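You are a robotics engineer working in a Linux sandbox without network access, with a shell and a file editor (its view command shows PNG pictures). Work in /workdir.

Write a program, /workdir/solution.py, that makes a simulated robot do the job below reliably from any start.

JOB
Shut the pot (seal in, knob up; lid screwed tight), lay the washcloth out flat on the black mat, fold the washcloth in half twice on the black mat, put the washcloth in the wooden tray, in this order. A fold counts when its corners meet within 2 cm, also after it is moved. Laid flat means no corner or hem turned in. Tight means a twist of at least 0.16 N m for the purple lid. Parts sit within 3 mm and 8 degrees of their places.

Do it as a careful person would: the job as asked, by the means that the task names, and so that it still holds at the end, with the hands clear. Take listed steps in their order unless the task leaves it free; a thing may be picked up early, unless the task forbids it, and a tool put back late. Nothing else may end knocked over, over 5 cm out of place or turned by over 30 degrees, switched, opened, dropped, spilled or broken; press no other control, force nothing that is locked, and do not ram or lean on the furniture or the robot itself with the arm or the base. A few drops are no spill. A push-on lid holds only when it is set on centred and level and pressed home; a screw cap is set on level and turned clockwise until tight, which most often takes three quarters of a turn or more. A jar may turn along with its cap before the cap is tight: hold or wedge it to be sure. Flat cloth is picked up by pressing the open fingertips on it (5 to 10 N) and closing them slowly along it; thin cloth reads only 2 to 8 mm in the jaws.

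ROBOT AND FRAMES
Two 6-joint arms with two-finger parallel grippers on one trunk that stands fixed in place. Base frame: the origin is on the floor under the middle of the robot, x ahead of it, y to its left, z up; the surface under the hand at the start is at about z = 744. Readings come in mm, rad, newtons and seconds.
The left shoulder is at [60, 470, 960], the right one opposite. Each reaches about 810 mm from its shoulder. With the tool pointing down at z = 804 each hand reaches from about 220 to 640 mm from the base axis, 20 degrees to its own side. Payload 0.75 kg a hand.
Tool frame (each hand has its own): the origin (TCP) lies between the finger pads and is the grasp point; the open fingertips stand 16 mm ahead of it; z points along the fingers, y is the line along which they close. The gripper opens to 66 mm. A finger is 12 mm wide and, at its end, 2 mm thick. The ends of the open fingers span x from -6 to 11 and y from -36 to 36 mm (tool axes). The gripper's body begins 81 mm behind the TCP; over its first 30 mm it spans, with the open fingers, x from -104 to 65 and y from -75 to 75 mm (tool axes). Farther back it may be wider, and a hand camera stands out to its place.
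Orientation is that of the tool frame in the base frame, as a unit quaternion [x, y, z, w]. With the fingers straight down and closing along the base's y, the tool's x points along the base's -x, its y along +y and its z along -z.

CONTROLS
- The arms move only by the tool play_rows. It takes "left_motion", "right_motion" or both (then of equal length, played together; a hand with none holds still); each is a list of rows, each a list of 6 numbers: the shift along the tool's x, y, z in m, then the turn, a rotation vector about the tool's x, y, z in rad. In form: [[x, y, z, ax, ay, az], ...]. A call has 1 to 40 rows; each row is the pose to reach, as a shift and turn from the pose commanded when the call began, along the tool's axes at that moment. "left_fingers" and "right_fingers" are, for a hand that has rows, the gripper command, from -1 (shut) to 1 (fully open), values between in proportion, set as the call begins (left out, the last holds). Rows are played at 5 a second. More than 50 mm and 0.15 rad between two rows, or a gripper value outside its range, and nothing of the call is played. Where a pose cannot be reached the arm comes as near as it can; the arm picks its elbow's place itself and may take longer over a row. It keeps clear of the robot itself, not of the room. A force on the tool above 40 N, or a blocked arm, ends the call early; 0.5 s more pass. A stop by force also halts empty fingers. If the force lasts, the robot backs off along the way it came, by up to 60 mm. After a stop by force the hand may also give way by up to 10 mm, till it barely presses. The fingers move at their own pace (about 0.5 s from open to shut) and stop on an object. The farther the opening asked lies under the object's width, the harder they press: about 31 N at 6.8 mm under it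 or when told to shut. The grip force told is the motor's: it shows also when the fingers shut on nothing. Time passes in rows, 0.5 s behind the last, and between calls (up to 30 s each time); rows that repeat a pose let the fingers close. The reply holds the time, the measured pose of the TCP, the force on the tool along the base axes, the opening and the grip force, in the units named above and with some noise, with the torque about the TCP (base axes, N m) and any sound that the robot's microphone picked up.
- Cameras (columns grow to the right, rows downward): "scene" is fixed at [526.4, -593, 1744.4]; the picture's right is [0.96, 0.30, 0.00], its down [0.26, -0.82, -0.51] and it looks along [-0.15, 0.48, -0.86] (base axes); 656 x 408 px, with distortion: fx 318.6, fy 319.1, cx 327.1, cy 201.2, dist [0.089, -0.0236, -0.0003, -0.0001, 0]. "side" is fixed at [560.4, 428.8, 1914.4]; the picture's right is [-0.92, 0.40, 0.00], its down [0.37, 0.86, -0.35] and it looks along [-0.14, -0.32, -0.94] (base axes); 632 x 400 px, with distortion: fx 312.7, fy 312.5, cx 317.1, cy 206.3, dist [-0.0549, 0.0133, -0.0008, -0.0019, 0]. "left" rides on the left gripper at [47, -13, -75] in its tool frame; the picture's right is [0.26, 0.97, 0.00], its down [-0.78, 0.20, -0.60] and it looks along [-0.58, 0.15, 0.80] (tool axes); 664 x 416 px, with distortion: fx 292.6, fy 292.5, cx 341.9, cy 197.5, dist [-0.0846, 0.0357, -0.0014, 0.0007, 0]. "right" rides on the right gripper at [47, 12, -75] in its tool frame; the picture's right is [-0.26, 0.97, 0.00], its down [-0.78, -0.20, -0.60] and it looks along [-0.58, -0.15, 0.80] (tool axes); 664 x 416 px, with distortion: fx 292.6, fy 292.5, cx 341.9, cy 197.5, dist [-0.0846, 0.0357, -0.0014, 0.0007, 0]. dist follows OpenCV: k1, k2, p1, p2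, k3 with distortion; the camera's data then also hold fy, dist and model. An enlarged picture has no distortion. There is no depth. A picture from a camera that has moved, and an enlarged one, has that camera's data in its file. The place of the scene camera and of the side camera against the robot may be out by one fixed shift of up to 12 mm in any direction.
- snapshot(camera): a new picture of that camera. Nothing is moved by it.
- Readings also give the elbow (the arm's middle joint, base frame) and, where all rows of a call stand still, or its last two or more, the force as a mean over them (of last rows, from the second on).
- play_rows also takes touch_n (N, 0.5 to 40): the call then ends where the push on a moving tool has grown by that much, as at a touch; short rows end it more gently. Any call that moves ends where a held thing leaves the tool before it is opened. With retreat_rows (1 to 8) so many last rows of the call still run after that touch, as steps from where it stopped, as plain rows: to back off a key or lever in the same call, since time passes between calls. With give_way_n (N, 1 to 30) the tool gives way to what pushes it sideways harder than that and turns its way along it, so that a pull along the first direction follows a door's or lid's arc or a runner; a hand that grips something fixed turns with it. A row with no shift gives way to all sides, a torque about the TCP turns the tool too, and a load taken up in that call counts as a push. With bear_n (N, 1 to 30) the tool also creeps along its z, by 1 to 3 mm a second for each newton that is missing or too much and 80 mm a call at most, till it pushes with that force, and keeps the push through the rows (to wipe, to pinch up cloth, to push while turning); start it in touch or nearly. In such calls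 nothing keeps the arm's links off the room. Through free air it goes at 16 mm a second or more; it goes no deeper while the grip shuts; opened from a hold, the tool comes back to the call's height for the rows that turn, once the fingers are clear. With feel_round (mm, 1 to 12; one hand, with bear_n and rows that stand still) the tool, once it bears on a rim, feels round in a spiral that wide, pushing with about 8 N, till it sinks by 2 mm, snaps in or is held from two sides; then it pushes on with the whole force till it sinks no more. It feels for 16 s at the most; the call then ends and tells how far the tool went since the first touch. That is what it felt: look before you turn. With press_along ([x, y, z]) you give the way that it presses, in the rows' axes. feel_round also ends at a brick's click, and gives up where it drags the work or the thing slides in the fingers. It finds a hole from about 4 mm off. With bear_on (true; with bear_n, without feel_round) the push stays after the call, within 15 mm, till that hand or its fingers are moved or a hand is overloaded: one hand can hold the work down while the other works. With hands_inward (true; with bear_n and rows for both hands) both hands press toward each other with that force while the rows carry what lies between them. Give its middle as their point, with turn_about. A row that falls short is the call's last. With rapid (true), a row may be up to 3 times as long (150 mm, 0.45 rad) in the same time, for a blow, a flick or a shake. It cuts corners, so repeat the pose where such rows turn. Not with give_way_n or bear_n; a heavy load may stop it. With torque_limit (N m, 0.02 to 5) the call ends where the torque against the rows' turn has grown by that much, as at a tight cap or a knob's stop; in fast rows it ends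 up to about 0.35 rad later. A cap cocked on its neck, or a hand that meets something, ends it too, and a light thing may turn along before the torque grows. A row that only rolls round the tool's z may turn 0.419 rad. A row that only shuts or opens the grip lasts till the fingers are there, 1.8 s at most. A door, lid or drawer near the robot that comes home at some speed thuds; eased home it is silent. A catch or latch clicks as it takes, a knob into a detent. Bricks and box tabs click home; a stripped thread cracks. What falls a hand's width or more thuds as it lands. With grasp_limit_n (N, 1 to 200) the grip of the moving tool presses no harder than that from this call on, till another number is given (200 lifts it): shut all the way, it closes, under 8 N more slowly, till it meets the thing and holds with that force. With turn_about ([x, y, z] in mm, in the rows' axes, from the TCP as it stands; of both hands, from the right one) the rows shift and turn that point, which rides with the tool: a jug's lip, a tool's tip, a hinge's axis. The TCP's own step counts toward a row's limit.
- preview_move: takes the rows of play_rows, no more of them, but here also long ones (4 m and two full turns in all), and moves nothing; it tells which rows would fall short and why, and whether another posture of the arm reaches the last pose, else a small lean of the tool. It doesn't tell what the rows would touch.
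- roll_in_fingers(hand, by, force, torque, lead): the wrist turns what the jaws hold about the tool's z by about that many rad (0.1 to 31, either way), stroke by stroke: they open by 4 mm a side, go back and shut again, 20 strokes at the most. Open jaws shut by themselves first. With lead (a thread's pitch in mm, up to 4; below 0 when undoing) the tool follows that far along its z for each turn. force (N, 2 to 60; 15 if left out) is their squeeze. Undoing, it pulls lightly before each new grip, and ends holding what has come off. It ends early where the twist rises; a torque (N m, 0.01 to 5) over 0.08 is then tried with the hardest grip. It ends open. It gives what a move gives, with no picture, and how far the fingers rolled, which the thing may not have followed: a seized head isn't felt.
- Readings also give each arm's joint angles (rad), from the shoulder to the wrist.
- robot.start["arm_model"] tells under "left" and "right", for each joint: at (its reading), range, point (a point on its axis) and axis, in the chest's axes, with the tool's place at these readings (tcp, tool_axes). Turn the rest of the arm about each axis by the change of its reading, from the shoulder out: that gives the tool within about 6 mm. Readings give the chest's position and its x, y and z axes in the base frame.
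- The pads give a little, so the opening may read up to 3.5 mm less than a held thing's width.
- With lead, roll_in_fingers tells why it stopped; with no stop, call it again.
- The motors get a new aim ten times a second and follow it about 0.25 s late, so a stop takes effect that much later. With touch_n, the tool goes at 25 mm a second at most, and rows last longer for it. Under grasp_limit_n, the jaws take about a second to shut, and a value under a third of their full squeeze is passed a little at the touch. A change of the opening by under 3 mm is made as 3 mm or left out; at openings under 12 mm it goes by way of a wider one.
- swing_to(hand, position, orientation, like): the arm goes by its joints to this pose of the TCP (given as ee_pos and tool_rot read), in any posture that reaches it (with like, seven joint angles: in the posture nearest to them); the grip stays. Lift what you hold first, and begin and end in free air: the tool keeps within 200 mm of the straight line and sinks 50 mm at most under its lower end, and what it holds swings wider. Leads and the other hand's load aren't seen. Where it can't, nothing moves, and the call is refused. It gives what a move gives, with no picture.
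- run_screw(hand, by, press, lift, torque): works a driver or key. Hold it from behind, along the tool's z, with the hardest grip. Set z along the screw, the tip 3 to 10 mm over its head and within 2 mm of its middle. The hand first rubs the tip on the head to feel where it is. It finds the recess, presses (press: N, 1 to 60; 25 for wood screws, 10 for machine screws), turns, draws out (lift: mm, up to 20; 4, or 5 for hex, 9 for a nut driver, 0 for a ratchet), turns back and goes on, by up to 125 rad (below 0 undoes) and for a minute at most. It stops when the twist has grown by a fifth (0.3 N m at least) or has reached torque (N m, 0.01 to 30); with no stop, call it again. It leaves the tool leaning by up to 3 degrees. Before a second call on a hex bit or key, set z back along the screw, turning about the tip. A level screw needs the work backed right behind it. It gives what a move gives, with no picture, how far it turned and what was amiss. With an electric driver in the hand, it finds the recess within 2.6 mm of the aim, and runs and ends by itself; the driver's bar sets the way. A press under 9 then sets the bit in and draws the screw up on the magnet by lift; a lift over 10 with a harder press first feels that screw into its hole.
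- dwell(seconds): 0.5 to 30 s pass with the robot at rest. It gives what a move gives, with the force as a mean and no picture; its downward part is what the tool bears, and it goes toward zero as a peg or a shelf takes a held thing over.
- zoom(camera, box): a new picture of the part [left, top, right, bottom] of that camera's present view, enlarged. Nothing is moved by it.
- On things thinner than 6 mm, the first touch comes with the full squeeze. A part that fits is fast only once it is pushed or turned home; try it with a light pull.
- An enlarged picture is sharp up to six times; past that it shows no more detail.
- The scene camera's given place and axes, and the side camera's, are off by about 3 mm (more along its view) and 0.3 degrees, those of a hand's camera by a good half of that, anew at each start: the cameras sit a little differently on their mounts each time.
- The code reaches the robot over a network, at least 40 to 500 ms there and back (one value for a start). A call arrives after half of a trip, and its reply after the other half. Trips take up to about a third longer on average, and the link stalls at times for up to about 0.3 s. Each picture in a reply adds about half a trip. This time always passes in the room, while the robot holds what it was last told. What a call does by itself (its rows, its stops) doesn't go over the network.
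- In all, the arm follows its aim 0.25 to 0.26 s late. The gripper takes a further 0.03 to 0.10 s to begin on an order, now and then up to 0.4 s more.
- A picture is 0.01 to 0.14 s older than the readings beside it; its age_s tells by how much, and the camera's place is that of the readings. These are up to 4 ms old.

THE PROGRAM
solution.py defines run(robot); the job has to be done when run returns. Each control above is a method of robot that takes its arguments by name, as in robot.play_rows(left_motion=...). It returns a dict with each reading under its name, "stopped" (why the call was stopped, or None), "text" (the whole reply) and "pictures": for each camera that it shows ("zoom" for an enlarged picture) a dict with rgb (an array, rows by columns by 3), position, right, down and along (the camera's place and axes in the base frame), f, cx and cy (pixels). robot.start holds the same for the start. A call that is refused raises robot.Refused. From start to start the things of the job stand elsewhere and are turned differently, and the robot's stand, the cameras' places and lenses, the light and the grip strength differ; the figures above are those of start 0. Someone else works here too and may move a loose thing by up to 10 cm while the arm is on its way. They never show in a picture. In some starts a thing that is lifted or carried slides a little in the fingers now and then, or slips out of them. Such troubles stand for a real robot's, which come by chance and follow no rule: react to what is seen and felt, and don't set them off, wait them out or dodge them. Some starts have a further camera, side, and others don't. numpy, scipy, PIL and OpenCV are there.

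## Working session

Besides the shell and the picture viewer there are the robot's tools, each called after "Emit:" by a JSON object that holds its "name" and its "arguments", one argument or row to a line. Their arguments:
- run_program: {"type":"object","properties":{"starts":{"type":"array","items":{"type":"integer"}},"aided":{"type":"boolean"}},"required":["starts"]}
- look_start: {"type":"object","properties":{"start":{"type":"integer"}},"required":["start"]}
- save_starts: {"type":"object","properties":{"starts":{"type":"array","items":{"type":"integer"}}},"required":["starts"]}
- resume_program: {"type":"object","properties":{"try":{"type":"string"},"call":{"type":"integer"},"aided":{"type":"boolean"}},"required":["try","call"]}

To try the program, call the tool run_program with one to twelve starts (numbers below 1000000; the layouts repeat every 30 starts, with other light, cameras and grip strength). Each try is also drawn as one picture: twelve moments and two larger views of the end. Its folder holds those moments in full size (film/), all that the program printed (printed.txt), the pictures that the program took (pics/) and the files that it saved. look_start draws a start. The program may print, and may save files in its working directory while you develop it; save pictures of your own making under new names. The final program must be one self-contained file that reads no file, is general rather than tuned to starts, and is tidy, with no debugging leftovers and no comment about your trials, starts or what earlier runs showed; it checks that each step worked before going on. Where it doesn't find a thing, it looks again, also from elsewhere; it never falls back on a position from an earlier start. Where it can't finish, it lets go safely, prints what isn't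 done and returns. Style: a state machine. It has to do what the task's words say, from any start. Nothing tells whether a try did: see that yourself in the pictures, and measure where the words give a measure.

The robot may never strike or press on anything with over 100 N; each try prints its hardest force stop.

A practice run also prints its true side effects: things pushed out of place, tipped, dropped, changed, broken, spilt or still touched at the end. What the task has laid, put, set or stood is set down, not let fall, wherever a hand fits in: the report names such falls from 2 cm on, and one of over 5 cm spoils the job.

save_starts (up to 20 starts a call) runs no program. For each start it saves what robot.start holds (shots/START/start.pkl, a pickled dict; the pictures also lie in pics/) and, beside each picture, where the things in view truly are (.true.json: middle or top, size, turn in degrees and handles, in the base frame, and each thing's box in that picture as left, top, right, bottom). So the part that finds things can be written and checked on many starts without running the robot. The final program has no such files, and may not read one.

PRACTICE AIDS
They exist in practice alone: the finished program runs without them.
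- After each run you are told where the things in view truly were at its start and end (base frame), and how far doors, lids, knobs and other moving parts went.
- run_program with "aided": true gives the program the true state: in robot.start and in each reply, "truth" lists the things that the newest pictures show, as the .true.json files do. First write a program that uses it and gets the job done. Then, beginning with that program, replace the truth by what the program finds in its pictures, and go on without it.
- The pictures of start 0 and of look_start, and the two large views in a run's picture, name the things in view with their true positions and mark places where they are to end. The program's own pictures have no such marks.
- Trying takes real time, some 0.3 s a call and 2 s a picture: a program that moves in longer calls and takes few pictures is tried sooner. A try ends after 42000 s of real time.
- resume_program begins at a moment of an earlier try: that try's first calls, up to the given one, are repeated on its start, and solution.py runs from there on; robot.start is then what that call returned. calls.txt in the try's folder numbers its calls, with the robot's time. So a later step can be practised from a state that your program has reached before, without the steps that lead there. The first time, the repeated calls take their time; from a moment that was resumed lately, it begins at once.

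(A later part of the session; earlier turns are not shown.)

```bash
cd /workdir && sed -n 290,535p src/75_cloth.py
```

```text
        if tugs:
            hands.stroke(tugs)
        self.look(self.flat_place, 210)

    @property
    def lies_spread(self):
        """Whether the cloth lies open on the mat, square to the robot and within both hands' reach."""
        sheet = self.sheet
        return (sheet.measures(CLOTH_SIDE, CLOTH_SIDE, 36, 15, 20) and sheet.share > 0.9 and abs(sheet.turn) < 0.3
                and self.lies_on_mat and length(sheet.middle - self.flat_place) < 75)

    def lies_flat(self, groomed, lays):
        """Whether no corner or hem is turned in.

        Tips that still stand up after grooming are creased, and so are waves that outlast several lays."""
        sheet, waves = self.sheet, np.clip(lays - 2, 0, 5)
        share, slack, bluntness = (0.955 - 0.006 * waves, 18 + waves, TURNED_TIP) if groomed else (0.97, 11, RAISED_TIP)
        return (self.lies_spread and sheet.share > share and sheet.sides.min() > CLOTH_SIDE - slack
                and max(sheet.bluntness.values()) < bluntness)

    @property
    def lies_on_mat(self):
        return all(self.mat.holds(place, -4) for place in self.sheet.places)

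    @property
    def lies_halved(self):
        sheet, leeway = self.sheet, self.leeway
        bluntness = max(sheet.bluntness[sheet.far_left], sheet.bluntness[sheet.far_right])
        gaps = np.array([12, 16, 16, 12])
        return (sheet.measures(CLOTH_SIDE / 2, CLOTH_SIDE, 18 + leeway, 10 + leeway, gaps + leeway)
                and abs(sheet.turn) < 0.3 and bluntness < TURNED_TIP + leeway)

    @property
    def lies_quartered(self):
        """Whether it is a neat square. Where one half falls short of the other, the side with the four hems grows."""
        leeway = self.leeway
        return self.sheet.measures(CLOTH_SIDE / 2, CLOTH_SIDE / 2, np.array([15, 30, 15, 17]) + 3 * leeway,
                                   np.array([20, 12, 13, 13]) + leeway, np.array([14, 20, 14, 14]) + leeway)

    def lay_fold(self, end, way):
        """Lifts the ridge that both hands hold, so that the halves hang together, and draws them along way to end."""
        hands, run = self.hands, 195
        span = self.left.stance[:2] - self.right.stance[:2]
        turned = wrap(bearing(way) - np.pi / 2 - bearing(span), np.pi)
        half = length(span) / 2 * heading(bearing(span) + turned)
        first = {hand: hand.stance for hand in hands.both}

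        def at(back, z):
            return {hand: stance(end - back * way + hand.arm.side * half, z, start[3] + turned, start[4:])
                    for hand, start in first.items()}

        hands.carry([hands.raised(first, 60), hands.raised(first, 175), at(run, 175)], 120, rest=4)
        show_hands(self.rig, "hang", 130); rel(self.rig, "hang")  # DEV
        hands.carry([at(run - 10, 135), at(run - 60, 98), at(45, 42), at(0, 14)], 100, rest=2)
        hands.release(hands.both)

    def fold_once(self):
        """Pinches up the middle of both side hems and lays the fold towards the robot."""
        sheet = self.sheet
        rel(self.rig, "flat")  # DEV
        spots = {self.left: Spot.between(sheet.far_left, sheet.near_left),
                 self.right: Spot.between(sheet.near_right, sheet.far_right)}
        self.take({hand: Spot(spot.place + 2.5 * self.NEARER, spot.inward) for hand, spot in spots.items()},
                  Hand.plan_ridge)
        end = np.array([max(self.mat.centre[0] - 185, 330), self.mat.centre[1] - 55])
        self.lay_fold(end, self.NEARER)
        self.look(end - 60 * self.NEARER, [140, 210])
        rel(self.rig, "fold1")  # DEV
        if fail_once("fold1"): raise Trouble("test")  # DEV
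        if not (self.lies_halved and self.lies_on_mat):
            raise Trouble("the first fold is not neat")

    def stagger(self):
        """Slides the strip's upper layer a little to the right: it will have the longer way round the second fold."""
        sheet, hand = self.sheet, self.right
        along = unit(sheet.far_right.place - sheet.far_left.place)
        place = sheet.far_left.place + 90 * along - 25 * across(along)
        self.hands.stroke({hand: hand.plan_stroke(place, 3.0, 14 * along, 3.0)})
        self.rig.move({hand.arm: hand.arm.pose.shifted(np.array([-60, -140, 40]))})
        rel(self.rig, "staggered")  # DEV

    def take_end(self):
        """Takes the strip's left end by both corners; returns where its open corner lay."""
        far, near, z = self.left, self.right, CLOTH_Z + CLOTH_THICKNESS

        def plan(hand, corner):
            if hand is far:
                return hand.plan_scoop(corner.beside(corner.leg_along(self.NEARER)), 0.0, (1,))
            spot = corner.beside(corner.leg_along(self.RIGHTWARDS), 16 + 6 * self.misses)
            return hand.plan_scoop(spot, 0.0, (1,), 16 + 2 * self.misses, 1.3)

        open_corner = self.look_closely({far: self.sheet.far_left}, plan, z)[far].place
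        self.rig.move({far.arm: within_reach(far.arm, far.arm.pose.shifted(np.array([35, 45, 20])))})
        closed_corner = self.take({near: self.sheet.near_left}, plan, z)[near].place
        span = open_corner - closed_corner
        self.hands.slip_under(far, near, Rectangle(closed_corner, bearing(span)), length(span))
        return Rectangle(open_corner, bearing(span))

    def fold_twice(self):
        """Lets the strip hang by its left end, trails its tail over the mat, and brings that end back on top of it.

        The strip is turned a little on the way, so that the new fold comes to face the tray."""
        hands, far, near = self.hands, self.left, self.right
        rel(self.rig, "start")  # DEV
        self.stagger()
        start = self.take_end()
        rel(self.rig, "pinched")  # DEV
        first = {hand: hand.stance for hand in hands.both}

        def at(end, back, z, lean=0.45, out=0.0):
            """The held end, this far back from where end has its open corner."""
            rises = {far: 0.0, near: np.interp(z, [60, 160], [0, -12])}
            leans = {far: np.array([0.0, -lean]), near: np.array([0.3, 0.45])}
            return {hand: stance(end.place(start.local(held[:2]) + [out, -back]), z + rises[hand],
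                                 held[3] + end.yaw - start.yaw, leans[hand] @ end.axes) for hand, held in first.items()}

        x, y = self.mat.centre - [99, 105]
        folded = Rectangle([max(x, 400), max(y, -20, (x - 475) / 2)], 0.25)
        tail, notch = Rectangle(folded.place([CLOTH_SIDE / 4, CLOTH_SIDE / 4]), folded.yaw), 0.0
        hands.carry([at(start, 30, 130), at(tail, -105, 305)], 130, rest=5)
        rel(self.rig, "hang"); show_hands(self.rig, "hang", 130)  # DEV
        hands.carry([at(tail, -95, 272), at(tail, -25, 228), at(tail, 150, 160)], 110, rest=2)
        hands.carry([at(tail, 130, 138), at(tail, 85, 108, out=10)], 100, rest=2)
        rel(self.rig, "tail")  # DEV
        glimpse = self.find_tail(tail, 75)
        tail, notch = glimpse or (tail, notch)
        for back, z in ((75, 98), (52, 82)):
            hands.carry([at(tail, back, z, out=18)], 80, rest=2)
            dump('own', np.hstack([self.rig.look(n).rgb for n in (LEFT, RIGHT)]))  # DEV
            seen = self.find_tail(tail, 75 if glimpse is None else 35)
            if seen is not None:
                tail, notch = seen
                break
        if notch > self.FOLD_TOLERANCE + self.leeway:
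            raise Trouble("the corners of the strip's tail do not meet")
        tail = Rectangle(tail.place(self.OVERLAP), tail.yaw)
        hands.carry([at(tail, 45, 62), at(tail, 15, 31, 0.65), at(tail, 0, 18, 0.8)], 80, rest=2)
        rel(self.rig, "placed")  # DEV
        hands.release([near], 20)
        hands.slip_out(far, tail.axes[1])
        self.look(tail.place([-CLOTH_SIDE / 4, -CLOTH_SIDE / 4]), 150)
        rel(self.rig, "fold2"); corner_shots(self, (LEFT, RIGHT), CLOTH_Z + 4)  # DEV
        if fail_once("fold2"): raise Trouble("test")  # DEV
        if not (self.lies_quartered and self.lies_on_mat):
            raise Trouble("the second fold is not neat")

    def find_tail(self, tail, within):
        """The open corner of the strip's tail, midway between the tips of its layers, and how far these lie apart.

        The left hand looks from under the end that it holds; None if no corner shows within this distance of tail."""
        view = self.see([LEFT], tail.place([-15, -15]), 110, CLOTH_Z + CLOTH_THICKNESS)
        outward = unit(tail.axes.sum(axis=0))
        corners = [corner for corner in view.corners
                   if length(corner.place - tail.centre) < within and corner.inward @ outward < -0.75]
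        if not corners:
            log("TAIL not seen")  # DEV
            return None
        rough = max(corners, key=lambda corner: corner.place @ outward)
        hem, edge = (fit_line(view.along(rough.index, run))[1] for run in (np.arange(18, 44, 2), -np.arange(18, 70, 2)))
        yaw = tail.yaw + np.clip(wrap(bearing(across(edge) - 0.5 * hem) - tail.yaw), -0.15, 0.15)
        near = view.along(rough.index, np.arange(-36, 37, 2))
        outer, inner = (near[np.argmax(near @ heading(yaw + slant))] for slant in (0.3, np.pi / 2 - 0.3))
        log("TAIL off plan", tail.local((outer + inner) / 2), "turn", np.degrees(wrap(np.array([bearing(across(edge)), bearing(-hem)]) - tail.yaw)), "notch", inner - outer, "at", (outer + inner) / 2)  # DEV
        return Rectangle((outer + inner) / 2, yaw), length(outer - inner)

    def find_tray(self):
        pictures = [self.rig.look("scene")]
        if self.right.pinch is None:
            arm = self.rig.right
            self.rig.move({arm: watch_pose(arm, self.mat.place([20, -380]))}, speed=200, rest=2)
            pictures.append(self.rig.look(arm.name))
        return find_tray(pictures, self.mat)

    def follow_tray(self):
        tray = self.find_tray()
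        if tray is not None and length(tray.centre - self.tray.centre) > 20:
            self.tray = tray

    def take_fold(self):
        """Scoops the second fold. The left hand draws the top layer taut, so that the fold stands up."""
        def plan(hand, spot):
            pinch = hand.plan_scoop(spot, 0.0, (-1,), 16 + 3 * self.misses, 2, margin=9)
            if pinch is not None:
                pinch.press, pinch.follow = 3.5, 9.0
            return pinch

        spot = Spot.between(self.sheet.near_right, self.sheet.far_right)
        spot.place = spot.place + self.TOWARDS_SPINE * across(spot.inward)
        corner = Rectangle(self.sheet.far_left.place, bearing(spot.inward) - self.LEFTWARDS)
        landing = stance(corner.place([-60, -35]), 5.0, corner.yaw, [0.2, -0.55] @ corner.axes)
        try:
            self.hands.land({self.left: Pinch(landing, 0.0, spot.inward, 10 * spot.inward, 3.0)})
            rel(self.rig, "pulled"); log("  pull", (self.left.arm.pose.p + self.left.arm.pose.R @ lowest_nip(0.2) - MAT_Z * UP - landing[:3]), self.left.arm.force)  # DEV
            return self.take({self.right: spot}, plan, CLOTH_Z + 3, 2.3)[self.right]
        finally:
            self.hands.lift([self.left])
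            park(self.rig, [self.rig.left])

    def stow(self):
        """Takes the cloth by its second fold and draws it, low, over the rim and into the tray.

        At the end the hand leans back, which rolls the layers even again."""
        hand, hands = self.right, self.hands
        self.tray = self.find_tray()
        if self.tray is None:
            raise Trouble("the tray was not found")
        spot = self.take_fold()
        rel(self.rig, "clamped")  # DEV
        first = hand.stance

        def at(back, z, lean=0.0):
            tray = self.tray
            along = np.clip(tray.local(first[:2])[0] + self.TOWARDS_SPINE, -45, 45) - self.TOWARDS_SPINE
            return {hand: stance(tray.place([along, back + 7 - CLOTH_SIDE / 4]), z, tray.yaw, lean * tray.axes[1])}

        hands.carry([{hand: first + np.r_[-out * spot.inward, z, 0, 0, 0]} for out, z in ((5, 15), (40, 42))], 80)
        self.follow_tray()
        hands.carry([at(205, 66), at(130, 66)], 90)
        self.follow_tray()
        hands.carry([at(90, 56), at(35, 35, 0.4), at(0, 12, 0.58)], 90, rest=2)
        rel(self.rig, "in tray")  # DEV
        hands.release([hand], 24)

    def look_into_tray(self):
        """Checks that the cloth lies in the tray, and that its top layer's tip has not slid off the others'."""
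        self.view = self.watch([self.right], self.tray.centre, 190, TRAY_FLOOR_Z + 4)
        self.sheet = sheet = Sheet(self.view)
        rel(self.rig, "stowed"); corner_shots(self, (RIGHT,), TRAY_FLOOR_Z + 6)  # DEV
        view = self.see([RIGHT], sheet.middle, 125, TRAY_FLOOR_Z + 6)
        self.tray = self.find_tray() or self.tray
        if not view.found or self.outside_tray(sheet.places) > 8:
            raise Trouble("the cloth does not lie within the tray")
        yaw = bearing(sheet.near_left.place - sheet.near_right.place) - self.LEFTWARDS
        tips = Rectangle(view.outline[np.argmax(view.outline @ heading(yaw + 1.15))], yaw)
        slip = tips.centre - view.top_tip(tips)
        log("SLIP", tips.axes @ slip, "yaw", np.degrees(yaw))  # DEV
        if fail_once("stow"): raise Trouble("test")  # DEV
        if not self.lies_quartered or length(slip) > self.FOLD_TOLERANCE + self.leeway:
            raise Trouble("the folds have come apart")
```

```bash
cd /workdir && cat src/90_main.py; cat exp/b1.py; cat mk; cat queue.txt
```

```text
class Job:
    """The state machine. Each state does one step, checks it and returns the next state."""

    STEPS = ("shut the pot", "lay the washcloth flat", "fold the washcloth twice", "put the washcloth in the tray")
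    # For each state: how often it may be entered, and the state to go on with after trouble in it.
    STATES = {
        "survey": (3, "survey"),
        "look_into_pot": (14, "look_into_pot"),
        "insert_seal": (5, "look_into_pot"),
        "press_seal": (10, "look_into_pot"),
        "centre_seal": (4, "look_into_pot"),
        "set_lid_on": (5, "set_lid_on"),
        "turn_lid": (10, "turn_lid"),
        "find_cloth": (40, "find_cloth"),
        "judge_cloth": (120, "find_cloth"),
        "groom": (50, "find_cloth"),
        "trail": (30, "find_cloth"),
        "stretch": (24, "find_cloth"),
        "lay": (24, "find_cloth"),
        "fold_once": (10, "find_cloth"),
        "fold_twice": (10, "find_cloth"),
        "stow": (10, "find_cloth"),
        "look_into_tray": (10, "find_cloth"),
    }

    def __init__(self, robot):
        self.rig = Rig(robot)
        self.pot = self.cloth = None
        self.entered = dict.fromkeys(self.STATES, 0)
        self.steps_done = 0
        self.seal_is_out = True
        self.lid_turned = 0.0
        self.mends = self.grooms = 0

    def run(self, state="survey"):
        while state is not None and self.entered[state] < self.STATES[state][0]:
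            enter_state(self, state)  # DEV
            self.entered[state] += 1
            try:
                state = getattr(self, state)()
            except SETBACKS as trouble:
                print(f"{state}: {trouble}")
                note_trouble(self, state, trouble)  # DEV
                self.let_go()
                state = self.STATES[state][1]
        self.let_go(withdraw=True)
        left = self.STEPS[self.steps_done:]
        print("Not done: " + "; ".join(left) if left else "Done.")

    def let_go(self, withdraw=False):
        """Sets down what the hands hold, and with withdraw takes them clear of the table."""
        try:
            if self.cloth is not None:
                self.cloth.hands.set_down(self.cloth.mat)
            elif self.pot is not None:
                self.pot.put_back()
            if withdraw:
                park(self.rig)
        except SETBACKS as trouble:
            print(f"letting go: {trouble}")

    def survey(self):
        rig = self.rig
        mat = find_mat(rig.first["scene"])
        if mat is None:
            park(rig)
            mat = find_mat(rig.look("scene"))
        if mat is None:
            raise Trouble("the mat was not found")
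        note_mat(rig, mat)  # DEV
        if not calibrate_arms(rig, mat):
            raise Trouble("the hands' cameras do not agree on the mat")
        park(rig)
        walls = table_ends([rig.first["scene"], rig.look("scene")], mat) + [5, 22]
        log("walls", walls - mat.centre)  # DEV
        for arm in rig.arms:
            arm.walls = walls
        self.pot = PotWork(rig, mat)
        if PARAMS.get("skip_pot"): return skip_pot(self)  # DEV
        return "look_into_pot"

    def look_into_pot(self):
        return "insert_seal" if self.pot.find_open_pot() or self.seal_is_out else "press_seal"

    def insert_seal(self):
        self.seal_is_out = False
        self.pot.insert_seal()
        return "look_into_pot"

    def press_seal(self):
        """A seal that is not home is pressed again crosswise, and if that does not help it is centred anew."""
        presses = self.entered["press_seal"]
        depth = self.pot.press_seal(presses - 1)
        self.seal_is_out = depth > 7.5
        if not self.seal_is_out and depth > 2.5:
            return "set_lid_on"
        if self.seal_is_out or presses % 3:
            raise Trouble("the seal is not home")
        return "centre_seal"

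    def centre_seal(self):
        self.pot.find_open_pot()
        self.pot.centre_seal(self.entered["centre_seal"])
        return "look_into_pot"

    def set_lid_on(self):
        self.pot.find_pot(POT)
        self.pot.set_lid_on()
        return "turn_lid"

    def turn_lid(self):
        turned, resisted = self.pot.turn_lid()
        self.lid_turned += turned
        if not resisted or self.lid_turned < 1.5 * np.pi:
            return "turn_lid"
        self.steps_done = 1
        self.cloth = ClothWork(self.rig, self.pot.mat, self.pot.hover(CAPPED_POT, self.pot.pot))
        return "find_cloth"

    def find_cloth(self):
        self.steps_done = 1
        self.cloth.look()
        return "judge_cloth"

    def judge_cloth(self):
        """Picks the least that will get the cloth flat: stroking it, laying it again by a hem, or starting afresh."""
        cloth = self.cloth
        if cloth.lies_flat(self.grooms > 0, self.entered["lay"]):
            self.steps_done = 2
            return "fold_once"
        if cloth.lies_spread and self.grooms < 2:
            return "groom"
        self.mends += 1
        if self.mends <= 2 and cloth.sheet.share > 0.45 and cloth.take_hem(likeliest=self.mends == 1):
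            return "lay"
        return "trail"

    def groom(self):
        self.grooms += 1
        self.cloth.groom()
        return "judge_cloth"

    def trail(self):
        self.mends = 0
        self.cloth.pick_up()
        if self.cloth.trail():
            return "stretch"
        self.let_go()
        return "find_cloth"

    def stretch(self):
        self.cloth.stretch()
        self.cloth.take_neighbour()
        return "lay"

    def lay(self):
        self.grooms = 0
        self.cloth.lay()
        return "judge_cloth"

    def fold_once(self):
        """Every folding leaves creases, so a later one is judged a little less strictly."""
        self.mends = 0
        self.cloth.leeway = np.clip(self.entered["fold_once"] - 3, 0, 4)
        self.cloth.fold_once()
        return "fold_twice"

    def fold_twice(self):
        self.cloth.fold_twice()
        self.steps_done = 3
        return "stow"

    def stow(self):
        self.cloth.stow()
        return "look_into_tray"

    def look_into_tray(self):
        self.cloth.look_into_tray()
        self.steps_done = 4
        return None


def run(robot):
    return dev_run(robot)  # DEV
    Job(robot).run()
P = PARAMS.get
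def gshots(rig, name):
    c = (rig.left.pose.p + rig.right.pose.p) / 2 + [-10, 10, 70]
    box = np.array([c + [a * 120, b * 90, z] for a in (-1, 1) for b in (-1, 1) for z in (-50, 50)])
    ims = [rig.look_at(n, box).rgb for n in rig.fixed] + [rig.look(n).rgb for n in (LEFT, RIGHT)]
    ims = [cv2.resize(i, (664, 416)) for i in ims]
    ims += [ims[0] * 0] * (4 - len(ims))
    dump(name, np.vstack([np.hstack(ims[:2]), np.hstack(ims[2:])]))
    for a in rig.arms: log(name, a.name, a.pose.p, a.pose.R.T.ravel() * 100, a.force)
def slip_under(self, hand, holder, end, width):
    arm, roll, wide, entry, last = hand.arm, 0.55, 52.0, P('entry', 55.0), width - 25
    def under(along, depth=19.0, z=2.0, opening=wide):
        return stance(end.place([along, -depth - opening / 2 * np.cos(roll)]),
                      z + (opening / 2 + 2) * np.sin(roll), end.yaw, -roll * end.axes[1])
    hand.nip = lowest_nip(0.0)
    self.carry([{holder: stance(holder.stance, 62, holder.stance[3], P('lean', [0.3, 0.75]) @ end.axes)}], 80)
    holder.stance = self.raised([holder], 20)[holder]
    way_in = [hand.pose(at) for at in (under(last, -60, 55), under(entry + 10, -35, 12), under(entry, -8))]
    to_corner = {arm: hand.pose(under(last)), holder.arm: holder.pose(holder.stance)}
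    self.rig.move({arm: way_in}, speed=120, rest=1, openings={arm: wide})
    gshots(self.rig, 'a')
    self.rig.move({arm: hand.pose(under(entry))}, speed=40, rest=1)
    gshots(self.rig, 'b')
    self.rig.move(to_corner, speed=50, rest=1)
    gshots(self.rig, 'c')
    raise Halt('x')
Hands.slip_under = slip_under
#!/bin/bash
# dev build: mk 'key=value, ...' [extra files]
cd /workdir; P="$1"; shift
(cat src/10_geometry.py src/dev.py src/[2-9]*.py "$@"; echo "PARAMS.update(dict($P))  # DEV") > solution.py; python3 -m py_compile solution.py
['237', dict(side=25,lean=.6), dict(side=25,lean=.6), dict(side=40,pull=10,lean=.6), dict(side=40,pull=10,lean=.6), dict(side=55), dict(side=55)]
```

```bash
cd /workdir && cat src/30_arm.py
```

```text
class Arm:
    """One arm: its geometry, its calibration and the play that friction gives its joints."""

    PLAY = np.array([1.2, 10.5, 6.5, 0.8, 3.2, 2.4]) / 1000
    STIFFNESS = np.array([72, 265, 227, 47, 78, 12]) * 1000.0
    # Joint offsets, sag, shoulder shift, link lengths, and the camera mount's turn and shift.
    SPREAD = np.r_[0.02, 0.015, 0.015, 0.06, 0.06, 0.08, [0.008] * 3, 10, 10, 5, 2.5, 2.5, [0.005] * 3, [1.5] * 3]
    # How far the wrist may be from the shoulder and the elbow behind it, and how far a low hand must be ahead of it.
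    STRETCH, ELBOW_ROOM, TRUNK_ROOM = 575.0, 100.0, 188.0
    BODY = np.array([[x, y, z] for x, y in ((-104, -35), (-104, 35), (65, -40), (65, 40), (0, -75), (0, 75))
                     for z in (-81, -140)], float)

    def __init__(self, name, start):
        model = start["arm_model"][name]
        points = np.array(model["point"], float)
        self.name = name
        self.side = 1.0 if name == LEFT else -1.0
        self.shoulder = np.array(start["chest position"]) + points[1]
        self.upper, self.fore = length(points[3] - points[1]), length(points[5] - points[3])
        self.hand = length(model["tcp"] - points[5])
        self.calibration = np.zeros(len(self.SPREAD))
        self.lag = np.zeros(6)
        self.strain = np.zeros(6)
        self.fingers = None
        self.walls = np.full(2, np.inf)
        self.read(start)
        self.mount = self.reading.inverse() @ Picture(start["pictures"][name]).pose

    def read(self, reply):
        rotation = Rotation.from_quat(reply[self.name + "_tool_rot"]).as_matrix()
        self.reading = Pose(reply[self.name + "_ee_pos"], rotation)
        self.opening = reply[self.name + "_opening"]
        self.force = np.array(reply.get(self.name + "_mean force", reply[self.name + "_force"]))
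        self.moment = np.array(reply[self.name + "_moment"])  # DEV

    @property
    def pose(self):
        return self.true_pose(self.reading)

    def wrist(self, pose):
        return pose.p - self.hand * pose.R[:, 2]

    def joints(self, pose):
        """The six joint axes, and a point on each, with the tool at this pose."""
        wrist = self.wrist(pose)
        span = wrist - self.shoulder
        pitch = unit([-span[1], span[0], 0.0])
        distance = min(length(span), self.upper + self.fore - 1)
        bend = np.arccos((self.upper ** 2 + distance ** 2 - self.fore ** 2) / (2 * self.upper * distance))
        elbow = self.shoulder + self.upper * turn(-bend * pitch) @ unit(span)
        forearm = unit(wrist - elbow)
        axes = np.array([UP, pitch, pitch, forearm, unit(np.cross(forearm, pose.R[:, 2])), pose.R[:, 2]])
        return axes, np.array([self.shoulder, self.shoulder, elbow, wrist, wrist, wrist])

    def jacobian(self, pose):
        axes, points = self.joints(pose)
        return np.hstack([axes, np.cross(axes, pose.p - points)]).T

    def true_pose(self, reading, calibration=None, joints=None):
        x = self.calibration if calibration is None else calibration
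        axes, points = joints or self.joints(reading)
        load = (points[3] + reading.p) / 2
        levers = (np.cross(load - points, -UP) * axes).sum(axis=1) / 400
        angles = x[:6] + np.array([0, x[6], x[7], x[8], x[8], 0]) * levers
        p, R = reading.p, reading.R
        for axis, point, angle in zip(axes[::-1], points[::-1], angles[::-1]):
            joint = turn(axis * angle)
            p, R = point + joint @ (p - point), joint @ R
        return Pose(p + x[9:12] + x[12] * unit(points[2] - points[1]) + x[13] * axes[3], R)

    def reading_for(self, pose, rounds=3):
        reading = pose
        for _ in range(rounds):
            reading = reading @ self.true_pose(reading).inverse() @ pose
        return reading

    def true_mount(self, calibration=None):
        x = self.calibration if calibration is None else calibration
        return self.mount.twisted(x[14:20])

    def place_picture(self, picture):
        """Gives a picture from this hand its calibrated pose."""
        if not hasattr(picture, "reading"):
            picture.reading = picture.pose @ self.mount.inverse()
        picture.tool = self.true_pose(picture.reading)
        picture.pose = picture.tool @ self.true_mount()

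    def calibrate(self, pictures, mat, reaches):
        """Fits the calibration to the mat's edges; returns how many edge points agree."""
        joints = [self.joints(picture.reading) for picture in pictures]
        for reach in reaches:
            matches = [mat.match_edge(picture, reach) for picture in pictures]

            def misses(x):
                mount = self.true_mount(x)
                return np.concatenate([match.misses(self.true_pose(match.picture.reading, x, j) @ mount)
                                       for match, j in zip(matches, joints)])

            self.calibration = robust_fit(misses, self.SPREAD, self.calibration, max(1.5, reach / 8), rounds=3)
            for picture in pictures:
                self.place_picture(picture)
        errors = np.abs(misses(self.calibration))
        log("calibrate", self.name, len(errors), (errors < 1.5).sum(), np.median(errors).round(2), np.degrees(self.calibration[:9]), self.calibration[9:14], np.degrees(self.calibration[14:17]), self.calibration[17:])  # DEV
        return int((errors < 1.5).sum())

    def reaches(self, pose, stretch=STRETCH):
        body = pose.p + self.BODY @ pose.R.T
        if (length(self.wrist(pose) - self.shoulder) > stretch + 40
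                or (body[:, :2] > self.walls - 8).any() or body[:, 2].min() < MAT_Z + 15):
            return False
        reading = self.reading_for(pose, 1)
        if reading.p[2] < MAT_Z + 140 and reading.p[0] - 120 * reading.R[0, 2] < self.shoulder[0] + self.TRUNK_ROOM:
            return False
        axes, points = self.joints(reading)
        elbow, span = points[2:4] - self.shoulder
        roll = np.arccos(np.clip(axes[4] @ reading.R[:, 1], -1, 1))
        bend, in_plane = np.arccos(axes[3] @ axes[5]), axes[4] @ axes[1]
        return (length(span) < stretch and length(span[:2]) > 120
                and elbow[2] > 0.185 * self.upper and elbow[:2] @ unit(span[:2]) > -self.ELBOW_ROOM
                and (0.17 if in_plane > 0.85 else 0.3) < bend < 2.05 and roll < 2.8 and in_plane > 0.3)

    def balls(self):
        """Centres and radii of balls that fill the arm as it stands."""
        pose = self.pose
        points = self.joints(pose)[1]
        chain = [(points[1], 70), (points[2], 65), (points[3], 60), (pose.p - 120 * pose.R[:, 2], 105),
                 (pose.p - 45 * pose.R[:, 2], 55), (pose.tip, 8 + self.opening / 2)]
        return [(a + (b - a) * t, r + (s - r) * t)
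                for (a, r), (b, s) in zip(chain, chain[1:]) for t in np.linspace(0, 1, 8)]

    def azimuth(self, point):
        return bearing(np.asarray(point)[:2] - self.shoulder[:2])

    def roll(self, pose):
        """The hand's yaw, were it not leaning, from the arm's own heading."""
        upright = turn(tilt_of(pose.R) * unit(np.cross(pose.R[:, 2], -UP))) @ pose.R
        return wrap(bearing(-upright[:, 0]) - self.azimuth(pose.p))

    def pushing(self, pose, force):
        """The pose to aim at for the soft joints to push with this force at the fingertips of pose."""
        jacobian = self.jacobian(pose)
        torques = jacobian.T @ np.r_[np.cross(pose.tip - pose.p, force), force]
        return pose.twisted(jacobian @ (torques / self.STIFFNESS))

    @property
    def aim(self):
        """Where the hand would be if it touched nothing."""
        return self.true_pose(self.reading.twisted(self.strain))

    @property
    def command(self):
        """What the motors were last told, as a reading."""
        free = self.reading.twisted(self.strain)
        return free.twisted(self.jacobian(free) @ self.lag)

    def rows(self, poses):
        """Rows that lead through these poses, with each joint's play taken up, and the play that is left."""
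        previous, command = self.reading.twisted(self.strain), self.command
        lag, rows = self.lag, [np.zeros(6)]
        for pose in poses:
            reading = self.reading_for(pose)
            jacobian = self.jacobian(reading)
            change = np.linalg.lstsq(jacobian, previous.twist_to(reading), rcond=None)[0]
            lag = np.clip(lag + change * self.PLAY / 0.0006, -self.PLAY, self.PLAY)
            row = command.inverse() @ reading.twisted(jacobian @ lag)
            spin = rotation_vector(row.R)
            spin += 2 * np.pi * unit(spin) * np.round((rows[-1][3:] - spin) @ unit(spin) / (2 * np.pi))
            step = np.r_[row.p / 1000, spin] - rows[-1]
            rows.append(rows[-1] + step / max(1, length(step[:3]) / 0.049, length(step[3:]) / 0.147))
            previous = reading
        return np.round(rows[1:], 5).tolist(), lag


class Rig:
    """The robot: calibrated moves and pictures."""

    def __init__(self, robot):
        self.robot = robot
        self.left, self.right = Arm(LEFT, robot.start), Arm(RIGHT, robot.start)
        self.arms = (self.left, self.right)
        self.first = {name: Picture(data) for name, data in robot.start["pictures"].items()}
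        self.fixed = {name: picture.pose for name, picture in self.first.items() if name not in (LEFT, RIGHT)}
        self.reply = robot.start

    def call(self, control, **arguments):
        try:
            self.reply = getattr(self.robot, control)(**arguments)
        except self.robot.Refused as refusal:
            raise Trouble(f"{control} was refused: {refusal}") from refusal
        note_reply(control, arguments, self.reply)  # DEV
        if LEFT + "_ee_pos" in self.reply:
            for arm in self.arms:
                arm.read(self.reply)
        return self.reply

    def play(self, paths, openings=None, touching=False, **options):
        """Plays a pose a row for each arm in paths; returns why it stopped early, if it did."""
        count = max(len(path) for path in paths.values())
        for first in range(0, count, 40):
            arguments, lags, ends = dict(options), {}, {}
            for arm, path in paths.items():
                poses = (path + path[-1:] * (count - len(path)))[first:first + 40]
                arguments[arm.name + "_motion"], lags[arm] = arm.rows(poses)
                ends[arm] = arm.reading_for(poses[-1])
                if openings and arm in openings:
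                    arguments[arm.name + "_fingers"] = float(np.clip(2 * openings[arm] / FULL_OPENING - 1, -1, 1))
            reply = self.call("play_rows", **arguments)
            stopped = reply["stopped"] or next((key for key in reply if "out of reach" in key), None)
            for arm in paths:
                note_lag(arm, lags[arm], ends[arm], paths[arm], touching or stopped)  # DEV
                if not stopped:
                    arm.lag, arm.strain = lags[arm], touching * arm.reading.twist_to(ends[arm])
                elif "row's line" in stopped:
                    arm.lag = lags[arm]
                else:
                    arm.lag, arm.strain = np.zeros(6), np.zeros(6)
            if stopped:
                return stopped
        return None

    def move(self, goals, speed=170.0, rest=0, **options):
        """Leads each arm in straight legs through its goal or list of goals, all in step."""
        legs = {arm: [arm.aim] + (goal if isinstance(goal, list) else [goal]) for arm, goal in goals.items()}
        count = max(len(stops) for stops in legs.values())
        paths = {arm: [] for arm in goals}
        for k in range(1, count):
            starts = {arm: stops[min(k - 1, len(stops) - 1)] for arm, stops in legs.items()}
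            twists = {arm: starts[arm].twist_to(stops[min(k, len(stops) - 1)]) for arm, stops in legs.items()}
            rows = max(max(length(t[3:]) / (speed / 5), length(t[:3]) / 0.12) for t in twists.values())
            rows = max(1, int(np.ceil(rows)))
            for arm in goals:
                paths[arm] += [starts[arm].twisted(twists[arm] * i / rows) for i in range(1, rows + 1)]
        return self.play({arm: path + path[-1:] * rest for arm, path in paths.items()}, **options)

    def settle(self, arm, pose, tolerance=1.2, **options):
        """Moves the hand to pose and corrects what it falls short by."""
        for _ in range(3):
            stopped = self.move({arm: pose}, rest=2, **options)
            log("   settle", arm.pose.twist_to(pose)[3:], np.degrees(arm.pose.twist_to(pose)[:3]))  # DEV
            if stopped or length(arm.pose.p - pose.p) < tolerance:
                break
        return stopped

    def press(self, arm, pose, force):
        """Touches what the hand meets at about pose and presses straight down on it, till about that force is read."""
        stopped = self.move({arm: arm.pushing(pose, -2 * UP)}, speed=25, rest=2, touching=True)
        log("   press touch", arm.force, pose.twist_to(arm.pose)[3:])  # DEV
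        pose, asked = pose.shifted((arm.pose.p[2] - pose.p[2]) * UP), 0.4 * force
        for _ in range(6):
            if stopped or force - arm.force[2] < 2.0:
                break
            stopped = self.move({arm: arm.pushing(pose, -asked * UP)}, speed=40, rest=2, touching=True)
            log("   press", asked, arm.force, pose.twist_to(arm.pose)[3:])  # DEV
            asked += 0.55 * (force - arm.force[2])
        return stopped

    def ease(self, arms):
        """Takes the push off without moving the hands."""
        motions = {}
        for arm in arms:
            row = arm.command.inverse() @ arm.reading
            whole = np.r_[row.p / 1000, rotation_vector(row.R)]
            motions[arm.name + "_motion"] = [(whole * share).tolist() for share in (0.25, 0.5, 0.75, 1.0)]
            arm.lag, arm.strain = np.zeros(6), np.zeros(6)
        self.call("play_rows", **motions)

    def shut(self, arms, force=200, rows=3):
        """Shuts the fingers where they stand."""
        aims = {arm: arm.reading.twisted(arm.strain) for arm in arms}
        self.still(arms, rows, {arm: 0 for arm in arms}, grasp_limit_n=force)
        for arm in arms:
            arm.strain = arm.reading.twist_to(aims[arm])

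    def still(self, arms, rows=1, openings=None, **options):
        """Rows that stand still, to work the fingers or to bear on something."""
        for arm in arms:
            options[arm.name + "_motion"] = [[0.0] * 6] * rows
            if openings and arm in openings:
                options[arm.name + "_fingers"] = float(np.clip(2 * openings[arm] / FULL_OPENING - 1, -1, 1))
        return self.call("play_rows", **options)["stopped"]

    def look(self, camera, box=None):
        """A picture, enlarged if a box is given, with its calibrated pose."""
        if box is None:
            data = self.call("snapshot", camera=camera)["pictures"][camera]
        else:
            data = self.call("zoom", camera=camera, box=[int(round(v)) for v in box])["pictures"]["zoom"]
        picture = Picture(data, self.first[camera].table_colour)
        if camera in self.fixed:
            picture.pose = self.fixed[camera]
        else:
            getattr(self, camera).place_picture(picture)
        self.mark_hidden(camera, picture)
        note_picture(camera, picture)  # DEV
        return picture

    def mark_hidden(self, camera, picture):
        """Marks the pixels in which the robot itself shows."""
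        picture.hidden = np.zeros(picture.rgb.shape[:2], np.float32)
        for arm in self.arms:
            if arm.name != camera:
                for centre, radius in arm.balls():
                    sight = centre - picture.pose.p
                    depth = sight @ picture.pose.R[:, 2]
                    if depth > radius:
                        pixel = picture.project(centre).astype(int).tolist()
                        size = picture.focal[0] * radius / depth * min(length(sight) / depth, 1.3)
                        cv2.circle(picture.hidden, pixel, int(size), 1.0, -1)
            elif arm.fingers is not None and arm.opening > FULL_OPENING / 2:
                pixels = np.indices(picture.size).T
                whole = self.first[camera].project(picture.pose.p + picture.rays(pixels), picture.pose)
                picture.hidden = np.fmax(picture.hidden, picture.sample(whole, arm.fingers))

    def look_at(self, camera, points):
        """The part of a camera's view that holds these points, enlarged."""
        first = self.first[camera]
        if camera in self.fixed:
            pose = self.fixed[camera]
        else:
            pose = getattr(self, camera).pose @ getattr(self, camera).true_mount()
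        pixels = np.clip(first.project(points, pose), 0, first.size)
        low, high = pixels.min(axis=0), pixels.max(axis=0)
        if (high - low).min() < 12:
            return self.look(camera)
        return self.look(camera, np.r_[low, high])
```

```bash
cd /workdir && cat src/dev.py; ls runs | tail -20; cat runs/244*/printed.txt | tail -30
```

```text
import pickle, time, io, traceback, gzip  # DEV
np.set_printoptions(precision=1, suppress=True, linewidth=220)  # DEV
_DEV = dict(calls=0, t=0.0, truth={}, f=None, quiet=False, t0=time.time())  # DEV
TRUTH = _DEV['truth']  # DEV
def log(*a):  # DEV
    if _DEV['quiet']: print(*a); return  # DEV
    if _DEV['f'] is None: _DEV['f'] = open('log.txt', 'w')  # DEV
    a = [round(float(x), 2) if isinstance(x, (float, np.floating)) else x for x in a]  # DEV
    print('[%d %.0fs]' % (_DEV['calls'], _DEV['t']), *a, file=_DEV['f'], flush=True)  # DEV
def note_reply(control, args, r):  # DEV
    _DEV['reply'] = r; _DEV['calls'] += 1; _DEV['t'] = r.get('time', _DEV['t'])  # DEV
    for t in r.get('truth') or []: TRUTH[t['name']] = t  # DEV
    if r.get('stopped'): log('   stopped:', r['stopped'])  # DEV
    extra = {k: v for k, v in r.items() if not (k in ('stopped', 'text', 'time', 'truth', 'pictures', 'taken', 'arm_model', 'stops so far') or k.startswith(('left_', 'right_', 'chest')) or 'joints allow' in k or 'of its own' in k)}  # DEV
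    if extra: log('   told:', extra)  # DEV
def note_picture(camera, p):  # DEV
    d = {k: v for k, v in vars(p).items() if k not in ('rgb', 'colour', 'hidden')}  # DEV
    d = {k: (v.p, v.R) if isinstance(v, Pose) else v for k, v in d.items()}  # DEV
    p.number = _DEV['calls']  # DEV
    _DEV.setdefault('pics', {})[_DEV['calls']] = dict(d, camera=camera, truth=dict(TRUTH), rgb=cv2.imencode('.jpg', p.rgb, [cv2.IMWRITE_JPEG_QUALITY, 93])[1] if _DEV.get('keep') else None, hidden=cv2.imencode('.png', (p.hidden > .5).astype(np.uint8))[1] if _DEV.get('keep') else None)  # DEV
def keep(name, value):  # DEV
    pickle.dump(value, open(name + '.pkl', 'wb'))  # DEV
def dump(name, rgb):  # DEV
    if not _DEV['quiet']: cv2.imwrite('d%03d_%s.jpg' % (_DEV['calls'], name), np.nan_to_num(rgb).astype(np.uint8)[..., ::-1])  # DEV
def finish_dev():  # DEV
    keep('pics', _DEV.get('pics', {})); keep('lags', _DEV.get('lags', [])); log('real seconds', time.time() - _DEV['t0'])  # DEV
def checkpoint(name, thing):  # DEV
    import copyreg  # DEV
    class P(pickle.Pickler):  # DEV
        def persistent_id(self, o):  # DEV
            if o is _DEV.get('robot'): return 'robot'  # DEV
            if isinstance(o, type) and globals().get(o.__name__) is o and o.__module__ == Pose.__module__: return o.__name__  # DEV
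    f = gzip.open('ck_%s.pkl' % name, 'wb', 1); P(f).dump((thing, _DEV['calls'], dict(TRUTH))); f.close(); log('checkpoint', name)  # DEV
def restore(path):  # DEV
    class U(pickle.Unpickler):  # DEV
        def persistent_load(self, i): return _DEV.get('robot') if i == 'robot' else globals()[i]  # DEV
    thing, _DEV['calls'], t = U(gzip.open(path, 'rb')).load(); TRUTH.update(t)  # DEV
    return thing  # DEV
def dump_view(v, pictures, seen, z):  # DEV
    plan = v.plan; ims = [np.nan_to_num(plan.draw(p, z, p.rgb.astype(np.float32))) * (0.4 + 0.6 * s[..., None]) for p, s in zip(pictures, seen)]  # DEV
    ims = [np.ascontiguousarray(i.astype(np.uint8)) for i in ims]  # DEV
    if v.found:  # DEV
        for im in ims:  # DEV
            cv2.polylines(im, [plan.cell(v.outline).round().astype(np.int32)], True, (255, 0, 0), 1)  # DEV
            for c in v.corners + v.true_corners:  # DEV
                q = plan.cell(c.place).astype(int).tolist(); cv2.circle(im, q, 4, (0, 255, 0) if c.score > .45 else (255, 0, 255), 1)  # DEV
                cv2.putText(im, '%.1f' % c.score, (q[0] + 5, q[1]), 0, .35, (255, 255, 255))  # DEV
        x = plan.cell(v.outline); a = np.maximum(x.min(0).astype(int) - 30, 0); b = x.max(0).astype(int) + 30  # DEV
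        ims = [i[a[1]:b[1], a[0]:b[0]] for i in ims]  # DEV
        log('view area %.2f' % (v.area / 90000), [(c.place.round().astype(int).tolist(), int(np.degrees(c.angle)), round(float(c.score), 1), c.hems) for c in v.true_corners])  # DEV
    v.image = np.hstack(ims); dump('view', v.image)  # DEV
def dump_round(part, picture, foot):  # DEV
    im = picture.rgb.copy()  # DEV
    for r, h in part.circles:  # DEV
        for q in picture.project(foot + r * part.RING + h * UP)[::2]: cv2.circle(im, tuple(q.round().astype(int).tolist()), 1, (0, 255, 0), -1)  # DEV
    _DEV['round'] = im; dump(part.name.replace(' ', '_'), im)  # DEV
def note_lag(arm, lag, end, path, bad):  # DEV
    e = np.linalg.lstsq(arm.jacobian(arm.reading), arm.reading.twist_to(end), rcond=None)[0]  # DEV
    _DEV.setdefault('lags', []).append(dict(n=_DEV['calls'], arm=arm.name, old=arm.lag, new=lag, e=e, rows=len(path), rest=sum(p is path[-1] for p in path) - 1, bad=bool(bad) or bool(arm.strain.any()), p=arm.reading.p, q=_DEV['reply'].get(arm.name + '_joint angles')))  # DEV
PARAMS = {}; F = dict()  # DEV
def fail_once(what):  # DEV
    if what in PARAMS.get('fail_once', ()) and what not in _DEV: _DEV[what] = True; return True  # DEV
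class Halt(Exception): pass  # DEV
def true_corners(rig): return np.array(TRUTH['washcloth']['own_corners']) + rig.off  # DEV
def note_mat(rig, mat): rig.off = np.r_[mat.centre - TRUTH['black mat']['top'][:2], 0] if 'black mat' in TRUTH else np.zeros(3); log('mat', mat.centre, np.degrees(mat.yaw), 'off', rig.off)  # DEV
def corner_error(rig, p):  # DEV
    if 'washcloth' not in TRUTH: return None  # DEV
    d = p - true_corners(rig)[:, :2]; return d[np.argmin(np.linalg.norm(d, axis=1))]  # DEV
def hang_truth(rig, tip):  # DEV
    if 'washcloth' in TRUTH: c = true_corners(rig); return 'true', round(tip[2] - c[:, 2].min()), 'held at', np.sort(np.linalg.norm(c - tip, axis=1)).round()  # DEV
def log_cloth(rig, look=False):  # DEV
    if 'washcloth' not in TRUTH: return  # DEV
    if look: show_hands(rig, 'end', 90)  # DEV
    c = true_corners(rig); t = TRUTH['washcloth']; d = np.linalg.norm(c[:, None] - c, axis=2)  # DEV
    line = ('cloth', (c - [0, 0, MAT_Z]).round(0).astype(int).tolist(), 'open', t['lies_open'], 'top', t['top_z'] - MAT_Z, 'pairs %.0f all %.0f' % (min(max(d[0, 1], d[2, 3]), max(d[0, 3], d[1, 2])), d.max()))  # DEV
    if line != _DEV.get('line'): log(*line)  # DEV
    _DEV['line'] = line  # DEV
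def show_hands(rig, name, half):  # DEV
    if not PARAMS.get('peek'): return  # DEV
    box = np.array([a.pose.tip + [x * half, y * half * .5, z] for a in rig.arms for x in (-1, 1) for y in (-1, 1) for z in (MAT_Z - a.pose.tip[2], 0)])  # DEV
    dump(name, rig.look_at('scene', box).rgb)  # DEV
def peek(rig, arms):  # DEV
    if not PARAMS.get('peek'): return  # DEV
    ims = []  # DEV
    for a in arms:  # DEV
        box = np.array([a.pose.tip + a.pose.R @ [x * 20, y * 32, 0] for x in (-1, 1) for y in (-1, 1)]); ims.append(cv2.resize(rig.look_at(a.name, box).rgb, (332, 208)))  # DEV
    dump('peek', np.hstack(ims)); log_cloth(rig)  # DEV
def rel(rig, what):  # DEV
    if 'washcloth' not in TRUTH or not PARAMS.get('peek'): return  # DEV
    rig.look('scene', [300, 180, 360, 220]); c = true_corners(rig) - [0, 0, MAT_Z]  # DEV
    if not hasattr(rig, 'order') or what == 'flat':  # DEV
        if what != 'flat': return  # DEV
        m = c.mean(0); rig.order = [int(np.argmax((c - m)[:, :2] @ d)) for d in ([1, -1], [-1, -1], [-1, 1], [1, 1])]  # DEV
    c = c[rig.order]; r = lambda v: str(v.round().astype(int).tolist()).replace(' ', ''); d = np.linalg.norm(c[:, None] - c, axis=2)  # DEV
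    if what == 'flat' or d[0, 1] < 80: log('REL', what, *(rig.order if what == 'flat' else ()), 'BR', r(c[0]), 'TR-BR', r(c[1] - c[0]), 'BL', r(c[3]), 'TL-BL', r(c[2] - c[3]), *(('BL-BR', r(c[3] - c[0]), 'ALL %.1f' % d.max(), 'xy %.1f' % np.linalg.norm(c[:, None, :2] - c[:, :2], axis=2).max()) if d.max() < 100 else ()))  # DEV
def shots(rig, name, places, half=45):  # DEV
    if not PARAMS.get('peek'): return  # DEV
    boxes = [np.array([[p[0] + a * half, p[1] + b * half, z] for a in (-1, 1) for b in (-1, 1) for z in (744, 770)]) for p in places]  # DEV
    dump(name, np.hstack([cv2.resize(rig.look_at('scene', box).rgb[:, 120:540], (250, 247)) for box in boxes]))  # DEV
def corner_shots(cloth, cameras, z):  # DEV
    rig = cloth.rig; c = cloth.sheet.far_left; box = at_height(Plan(c.place + 45 * c.inward, 70, 10).xy.reshape(-1, 2), z)  # DEV
    ps = [rig.look_at(camera, box) for camera in cameras]; log('CORNER', [p.number for p in ps], c.place, z)  # DEV
def enter_state(job, state):  # DEV
    log('STATE', state, job.entered[state] + 1)  # DEV
    if state in ('look_into_pot', 'press_seal', 'centre_seal', 'set_lid_on', 'turn_lid') or (state == 'find_cloth' and not job.entered[state]):  # DEV
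        for n in ('body butter pot', 'white seal', 'purple lid'):  # DEV
            if n in TRUTH: t = TRUTH[n]; log('  T', n[-4:], t.get('centre'), 'yaw', t.get('yaw'), 'tilt', t.get('tilt'), t.get('foot_top_z'))  # DEV
    if state in PARAMS.get('halt_at', ()) and _DEV.get('begun') or _DEV['t'] - _DEV['t_first'] > PARAMS.get('halt_time', 1e9): raise Halt(state)  # DEV
    _DEV['begun'] = True  # DEV
    if PARAMS.get('checkpoints') and state not in ('survey', 'look_into_pot', 'press_seal', 'judge_cloth', 'look_into_tray', 'turn_lid'): ck(job, state)  # DEV
def ck(job, state):  # DEV
    r = job.rig.call('dwell', seconds=0.5); name = '%03d_%s' % (_DEV['calls'], state); checkpoint(name, (job, state))  # DEV
    open('ck.idx', 'a').write(repr((name, r['time'], list(r['left_ee_pos']) + list(r['right_ee_pos']))) + '\n')  # DEV
def note_trouble(job, state, trouble):  # DEV
    log('TROUBLE', state, trouble)  # DEV
    if PARAMS.get('peek'): dump('trouble', job.rig.look('scene').rgb); log_cloth(job.rig)  # DEV
    if state in PARAMS.get('halt_trouble', ()): raise Halt(state)  # DEV
def skip_pot(job):  # DEV
    job.cloth = ClothWork(job.rig, job.pot.mat, np.array(TRUTH['body butter pot']['centre']) + job.rig.off); return 'find_cloth'  # DEV
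def variant():  # DEV
    import glob, os  # DEV
    Q = eval(open('/workdir/queue.txt').read())  # DEV
    n = len(set(os.path.basename(d)[:3] for d in glob.glob('/workdir/runs/*') if os.path.basename(d)[:3] >= Q[0] and os.path.exists(d + '/log.txt') and os.path.realpath(d) != os.path.realpath('.')))  # DEV
    log('VAR', n, Q[1 + n]); return Q[1 + n]  # DEV
def dev_run(robot):  # DEV
    import glob, os  # DEV
    _DEV['robot'] = robot; _DEV['keep'] = PARAMS.get('keep', True); s = robot.start; _DEV['t_first'] = s.get('time', 0)  # DEV
    try:  # DEV
        if s.get('time', 0) < 1:  # DEV
            note_reply('start', {}, s); _DEV['calls'] = 0; job, state = Job(robot), 'survey'  # DEV
        else:  # DEV
            here = np.r_[s['left_ee_pos'], s['right_ee_pos']]  # DEV
            found = [(abs(t - s['time']) + np.abs(here - p).max(), os.path.dirname(f) + '/ck_%s.pkl' % n) for f in glob.glob('/workdir/runs/*/ck.idx') for n, t, p in map(eval, open(f))]  # DEV
            job, state = restore(PARAMS.get('ck') or min(found)[1]); _DEV['t'] = s['time']; log('resumed', min(found))  # DEV
            if PARAMS.get('ck'):  # DEV
                for a in job.rig.arms: a.read(s); a.strain = np.zeros(6)  # DEV
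        if job.cloth is not None: job.cloth.leeway = getattr(job.cloth, 'leeway', 0)  # DEV
        if PARAMS.get('queue'): PARAMS.update(variant())  # DEV
        for k, v in PARAMS.items():  # DEV
            if k in F: F[k] = v  # DEV
            if '.' in k: setattr(globals()[k.split('.')[0]], k.split('.')[1], v)  # DEV
        if 'experiment' in globals(): return experiment(job)  # DEV
        job.run(PARAMS.get('state', state)); log('END steps', job.steps_done)  # DEV
    except Halt as h: log('HALT', h)  # DEV
    except Exception: log(traceback.format_exc()); print('EXC')  # DEV
    finally: finish_dev()  # DEV
236_start191
237_start175
238_start191
239_start175
240_start191
241_start175
242_start191
243_start222
243_start223
243_start224
243_start225
243_start226
243_start227
243_start228
243_start229
243_start230
243_start231
243_start232
243_start233
244_start222
```

```bash
cd /workdir && ls runs/244_start222; tail -22 runs/244_start222/log.txt | cut -c1-260; grep -l "did not get under" runs/2[2-4]*/log.txt
```

```text
calls.txt
d245_view.jpg
d248_view.jpg
d252_peek.jpg
d258_a.jpg
d263_b.jpg
d268_c.jpg
film
film.png
lags.pkl
log.txt
pics
pics.pkl
printed.txt
solution.py
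[237 475s] REL start BR [493,-194,2] TR-BR [-2,-1,-1] BL [494,100,3] TL-BL [-2,4,-1]
[240 485s]   stroked right [467.6  14.4   3. ] by [ 3.5 -8.4  2.7] [6.9 9.3 1.8]
[243 488s] REL staggered BR [493,-194,2] TR-BR [-2,-1,-1] BL [499,82,1] TL-BL [-7,22,1]
[245 493s] view area 0.08 []
[245 493s] cloth [[493, -194, 2], [491, -195, 1], [492, 104, 2], [499, 82, 1]] open 0.51 top 20.0 pairs 23 all 299
[245 493s]   close look left [493.5 104.1] [2.  1.4] err [3.4 1.4]
[248 500s] view area 0.09 [([353, 110], 76, 1.0, [72, 60])]
[248 500s]   close look right [348.4 104.1] [3.8 0.4] err [-140.     0.4]
[250 505s]   landed right [356.9  88.5   1.5] off [4.2 4.7 1.3] yaw 90.16 lean [ 4.9 11.5] roll 4.71 [ -7.8 -10.3  12.2]
[251 506s]   shut right 2.2 moved [7.5 4.1 1.9] roll 4.79 [-6.4 -9.2 10.7]
[252 506s] cloth [[493, -194, 2], [491, -195, 1], [492, 104, 1], [497, 87, 2]] open 0.51 top 15.0 pairs 18 all 299
[253 509s]   carried right 2.2 [364.7  92.1  56.1] off [ 0.3 -0.6 -5.9] yaw 90.16 tilt 42.78
[258 512s] a left [409.9  99.4 775.2] [-100.    -0.9   -0.1   -0.7   85.3  -52.2    0.6  -52.2  -85.3] [-7.1  5.4  7.8]
[258 512s] a right [360.3  87.9 817.8] [  8.5 -76.8 -63.5 -96.6   9.2 -24.1  24.3  63.4 -73.4] [ 2.7  4.3 -3.5]
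[263 517s] b left [415.1  76.4 775.1] [-100.    -2.1    0.2   -1.9   85.1  -52.5    0.9  -52.5  -85.1] [-5.6  7.5  6.9]
[263 517s] b right [360.6  87.3 818.5] [  8.5 -76.8 -63.5 -96.6   9.2 -24.1  24.3  63.4 -73.4] [ 2.7  3.9 -2.9]
[264 521s]    stopped: stopped in row 6 (left hand): the force on the tool passed its limit at 48 N (the readings are from after the stop) (hand on the other arm); the commanded pose is now the measured one
[264 521s]    told: {'stopped in row 6 (left hand)': 'the force on the tool passed its limit at 48 N (the readings are from after the stop) (hand on the other arm); the commanded pose is now the measured one'}
[268 521s] c left [430.9  65.6 775.1] [-99.6  -3.    8.   -6.6  85.8 -50.9  -5.3 -51.3 -85.7] [-1.8  2.8  7.6]
[268 521s] c right [376.2  86.3 809.1] [  6.3 -77.5 -62.8 -96.5  11.3 -23.7  25.5  62.1 -74.1] [2.5 2.2 1.4]
[268 521s] HALT x
[268 521s] real seconds 582.57
runs/243_start222/log.txt
```

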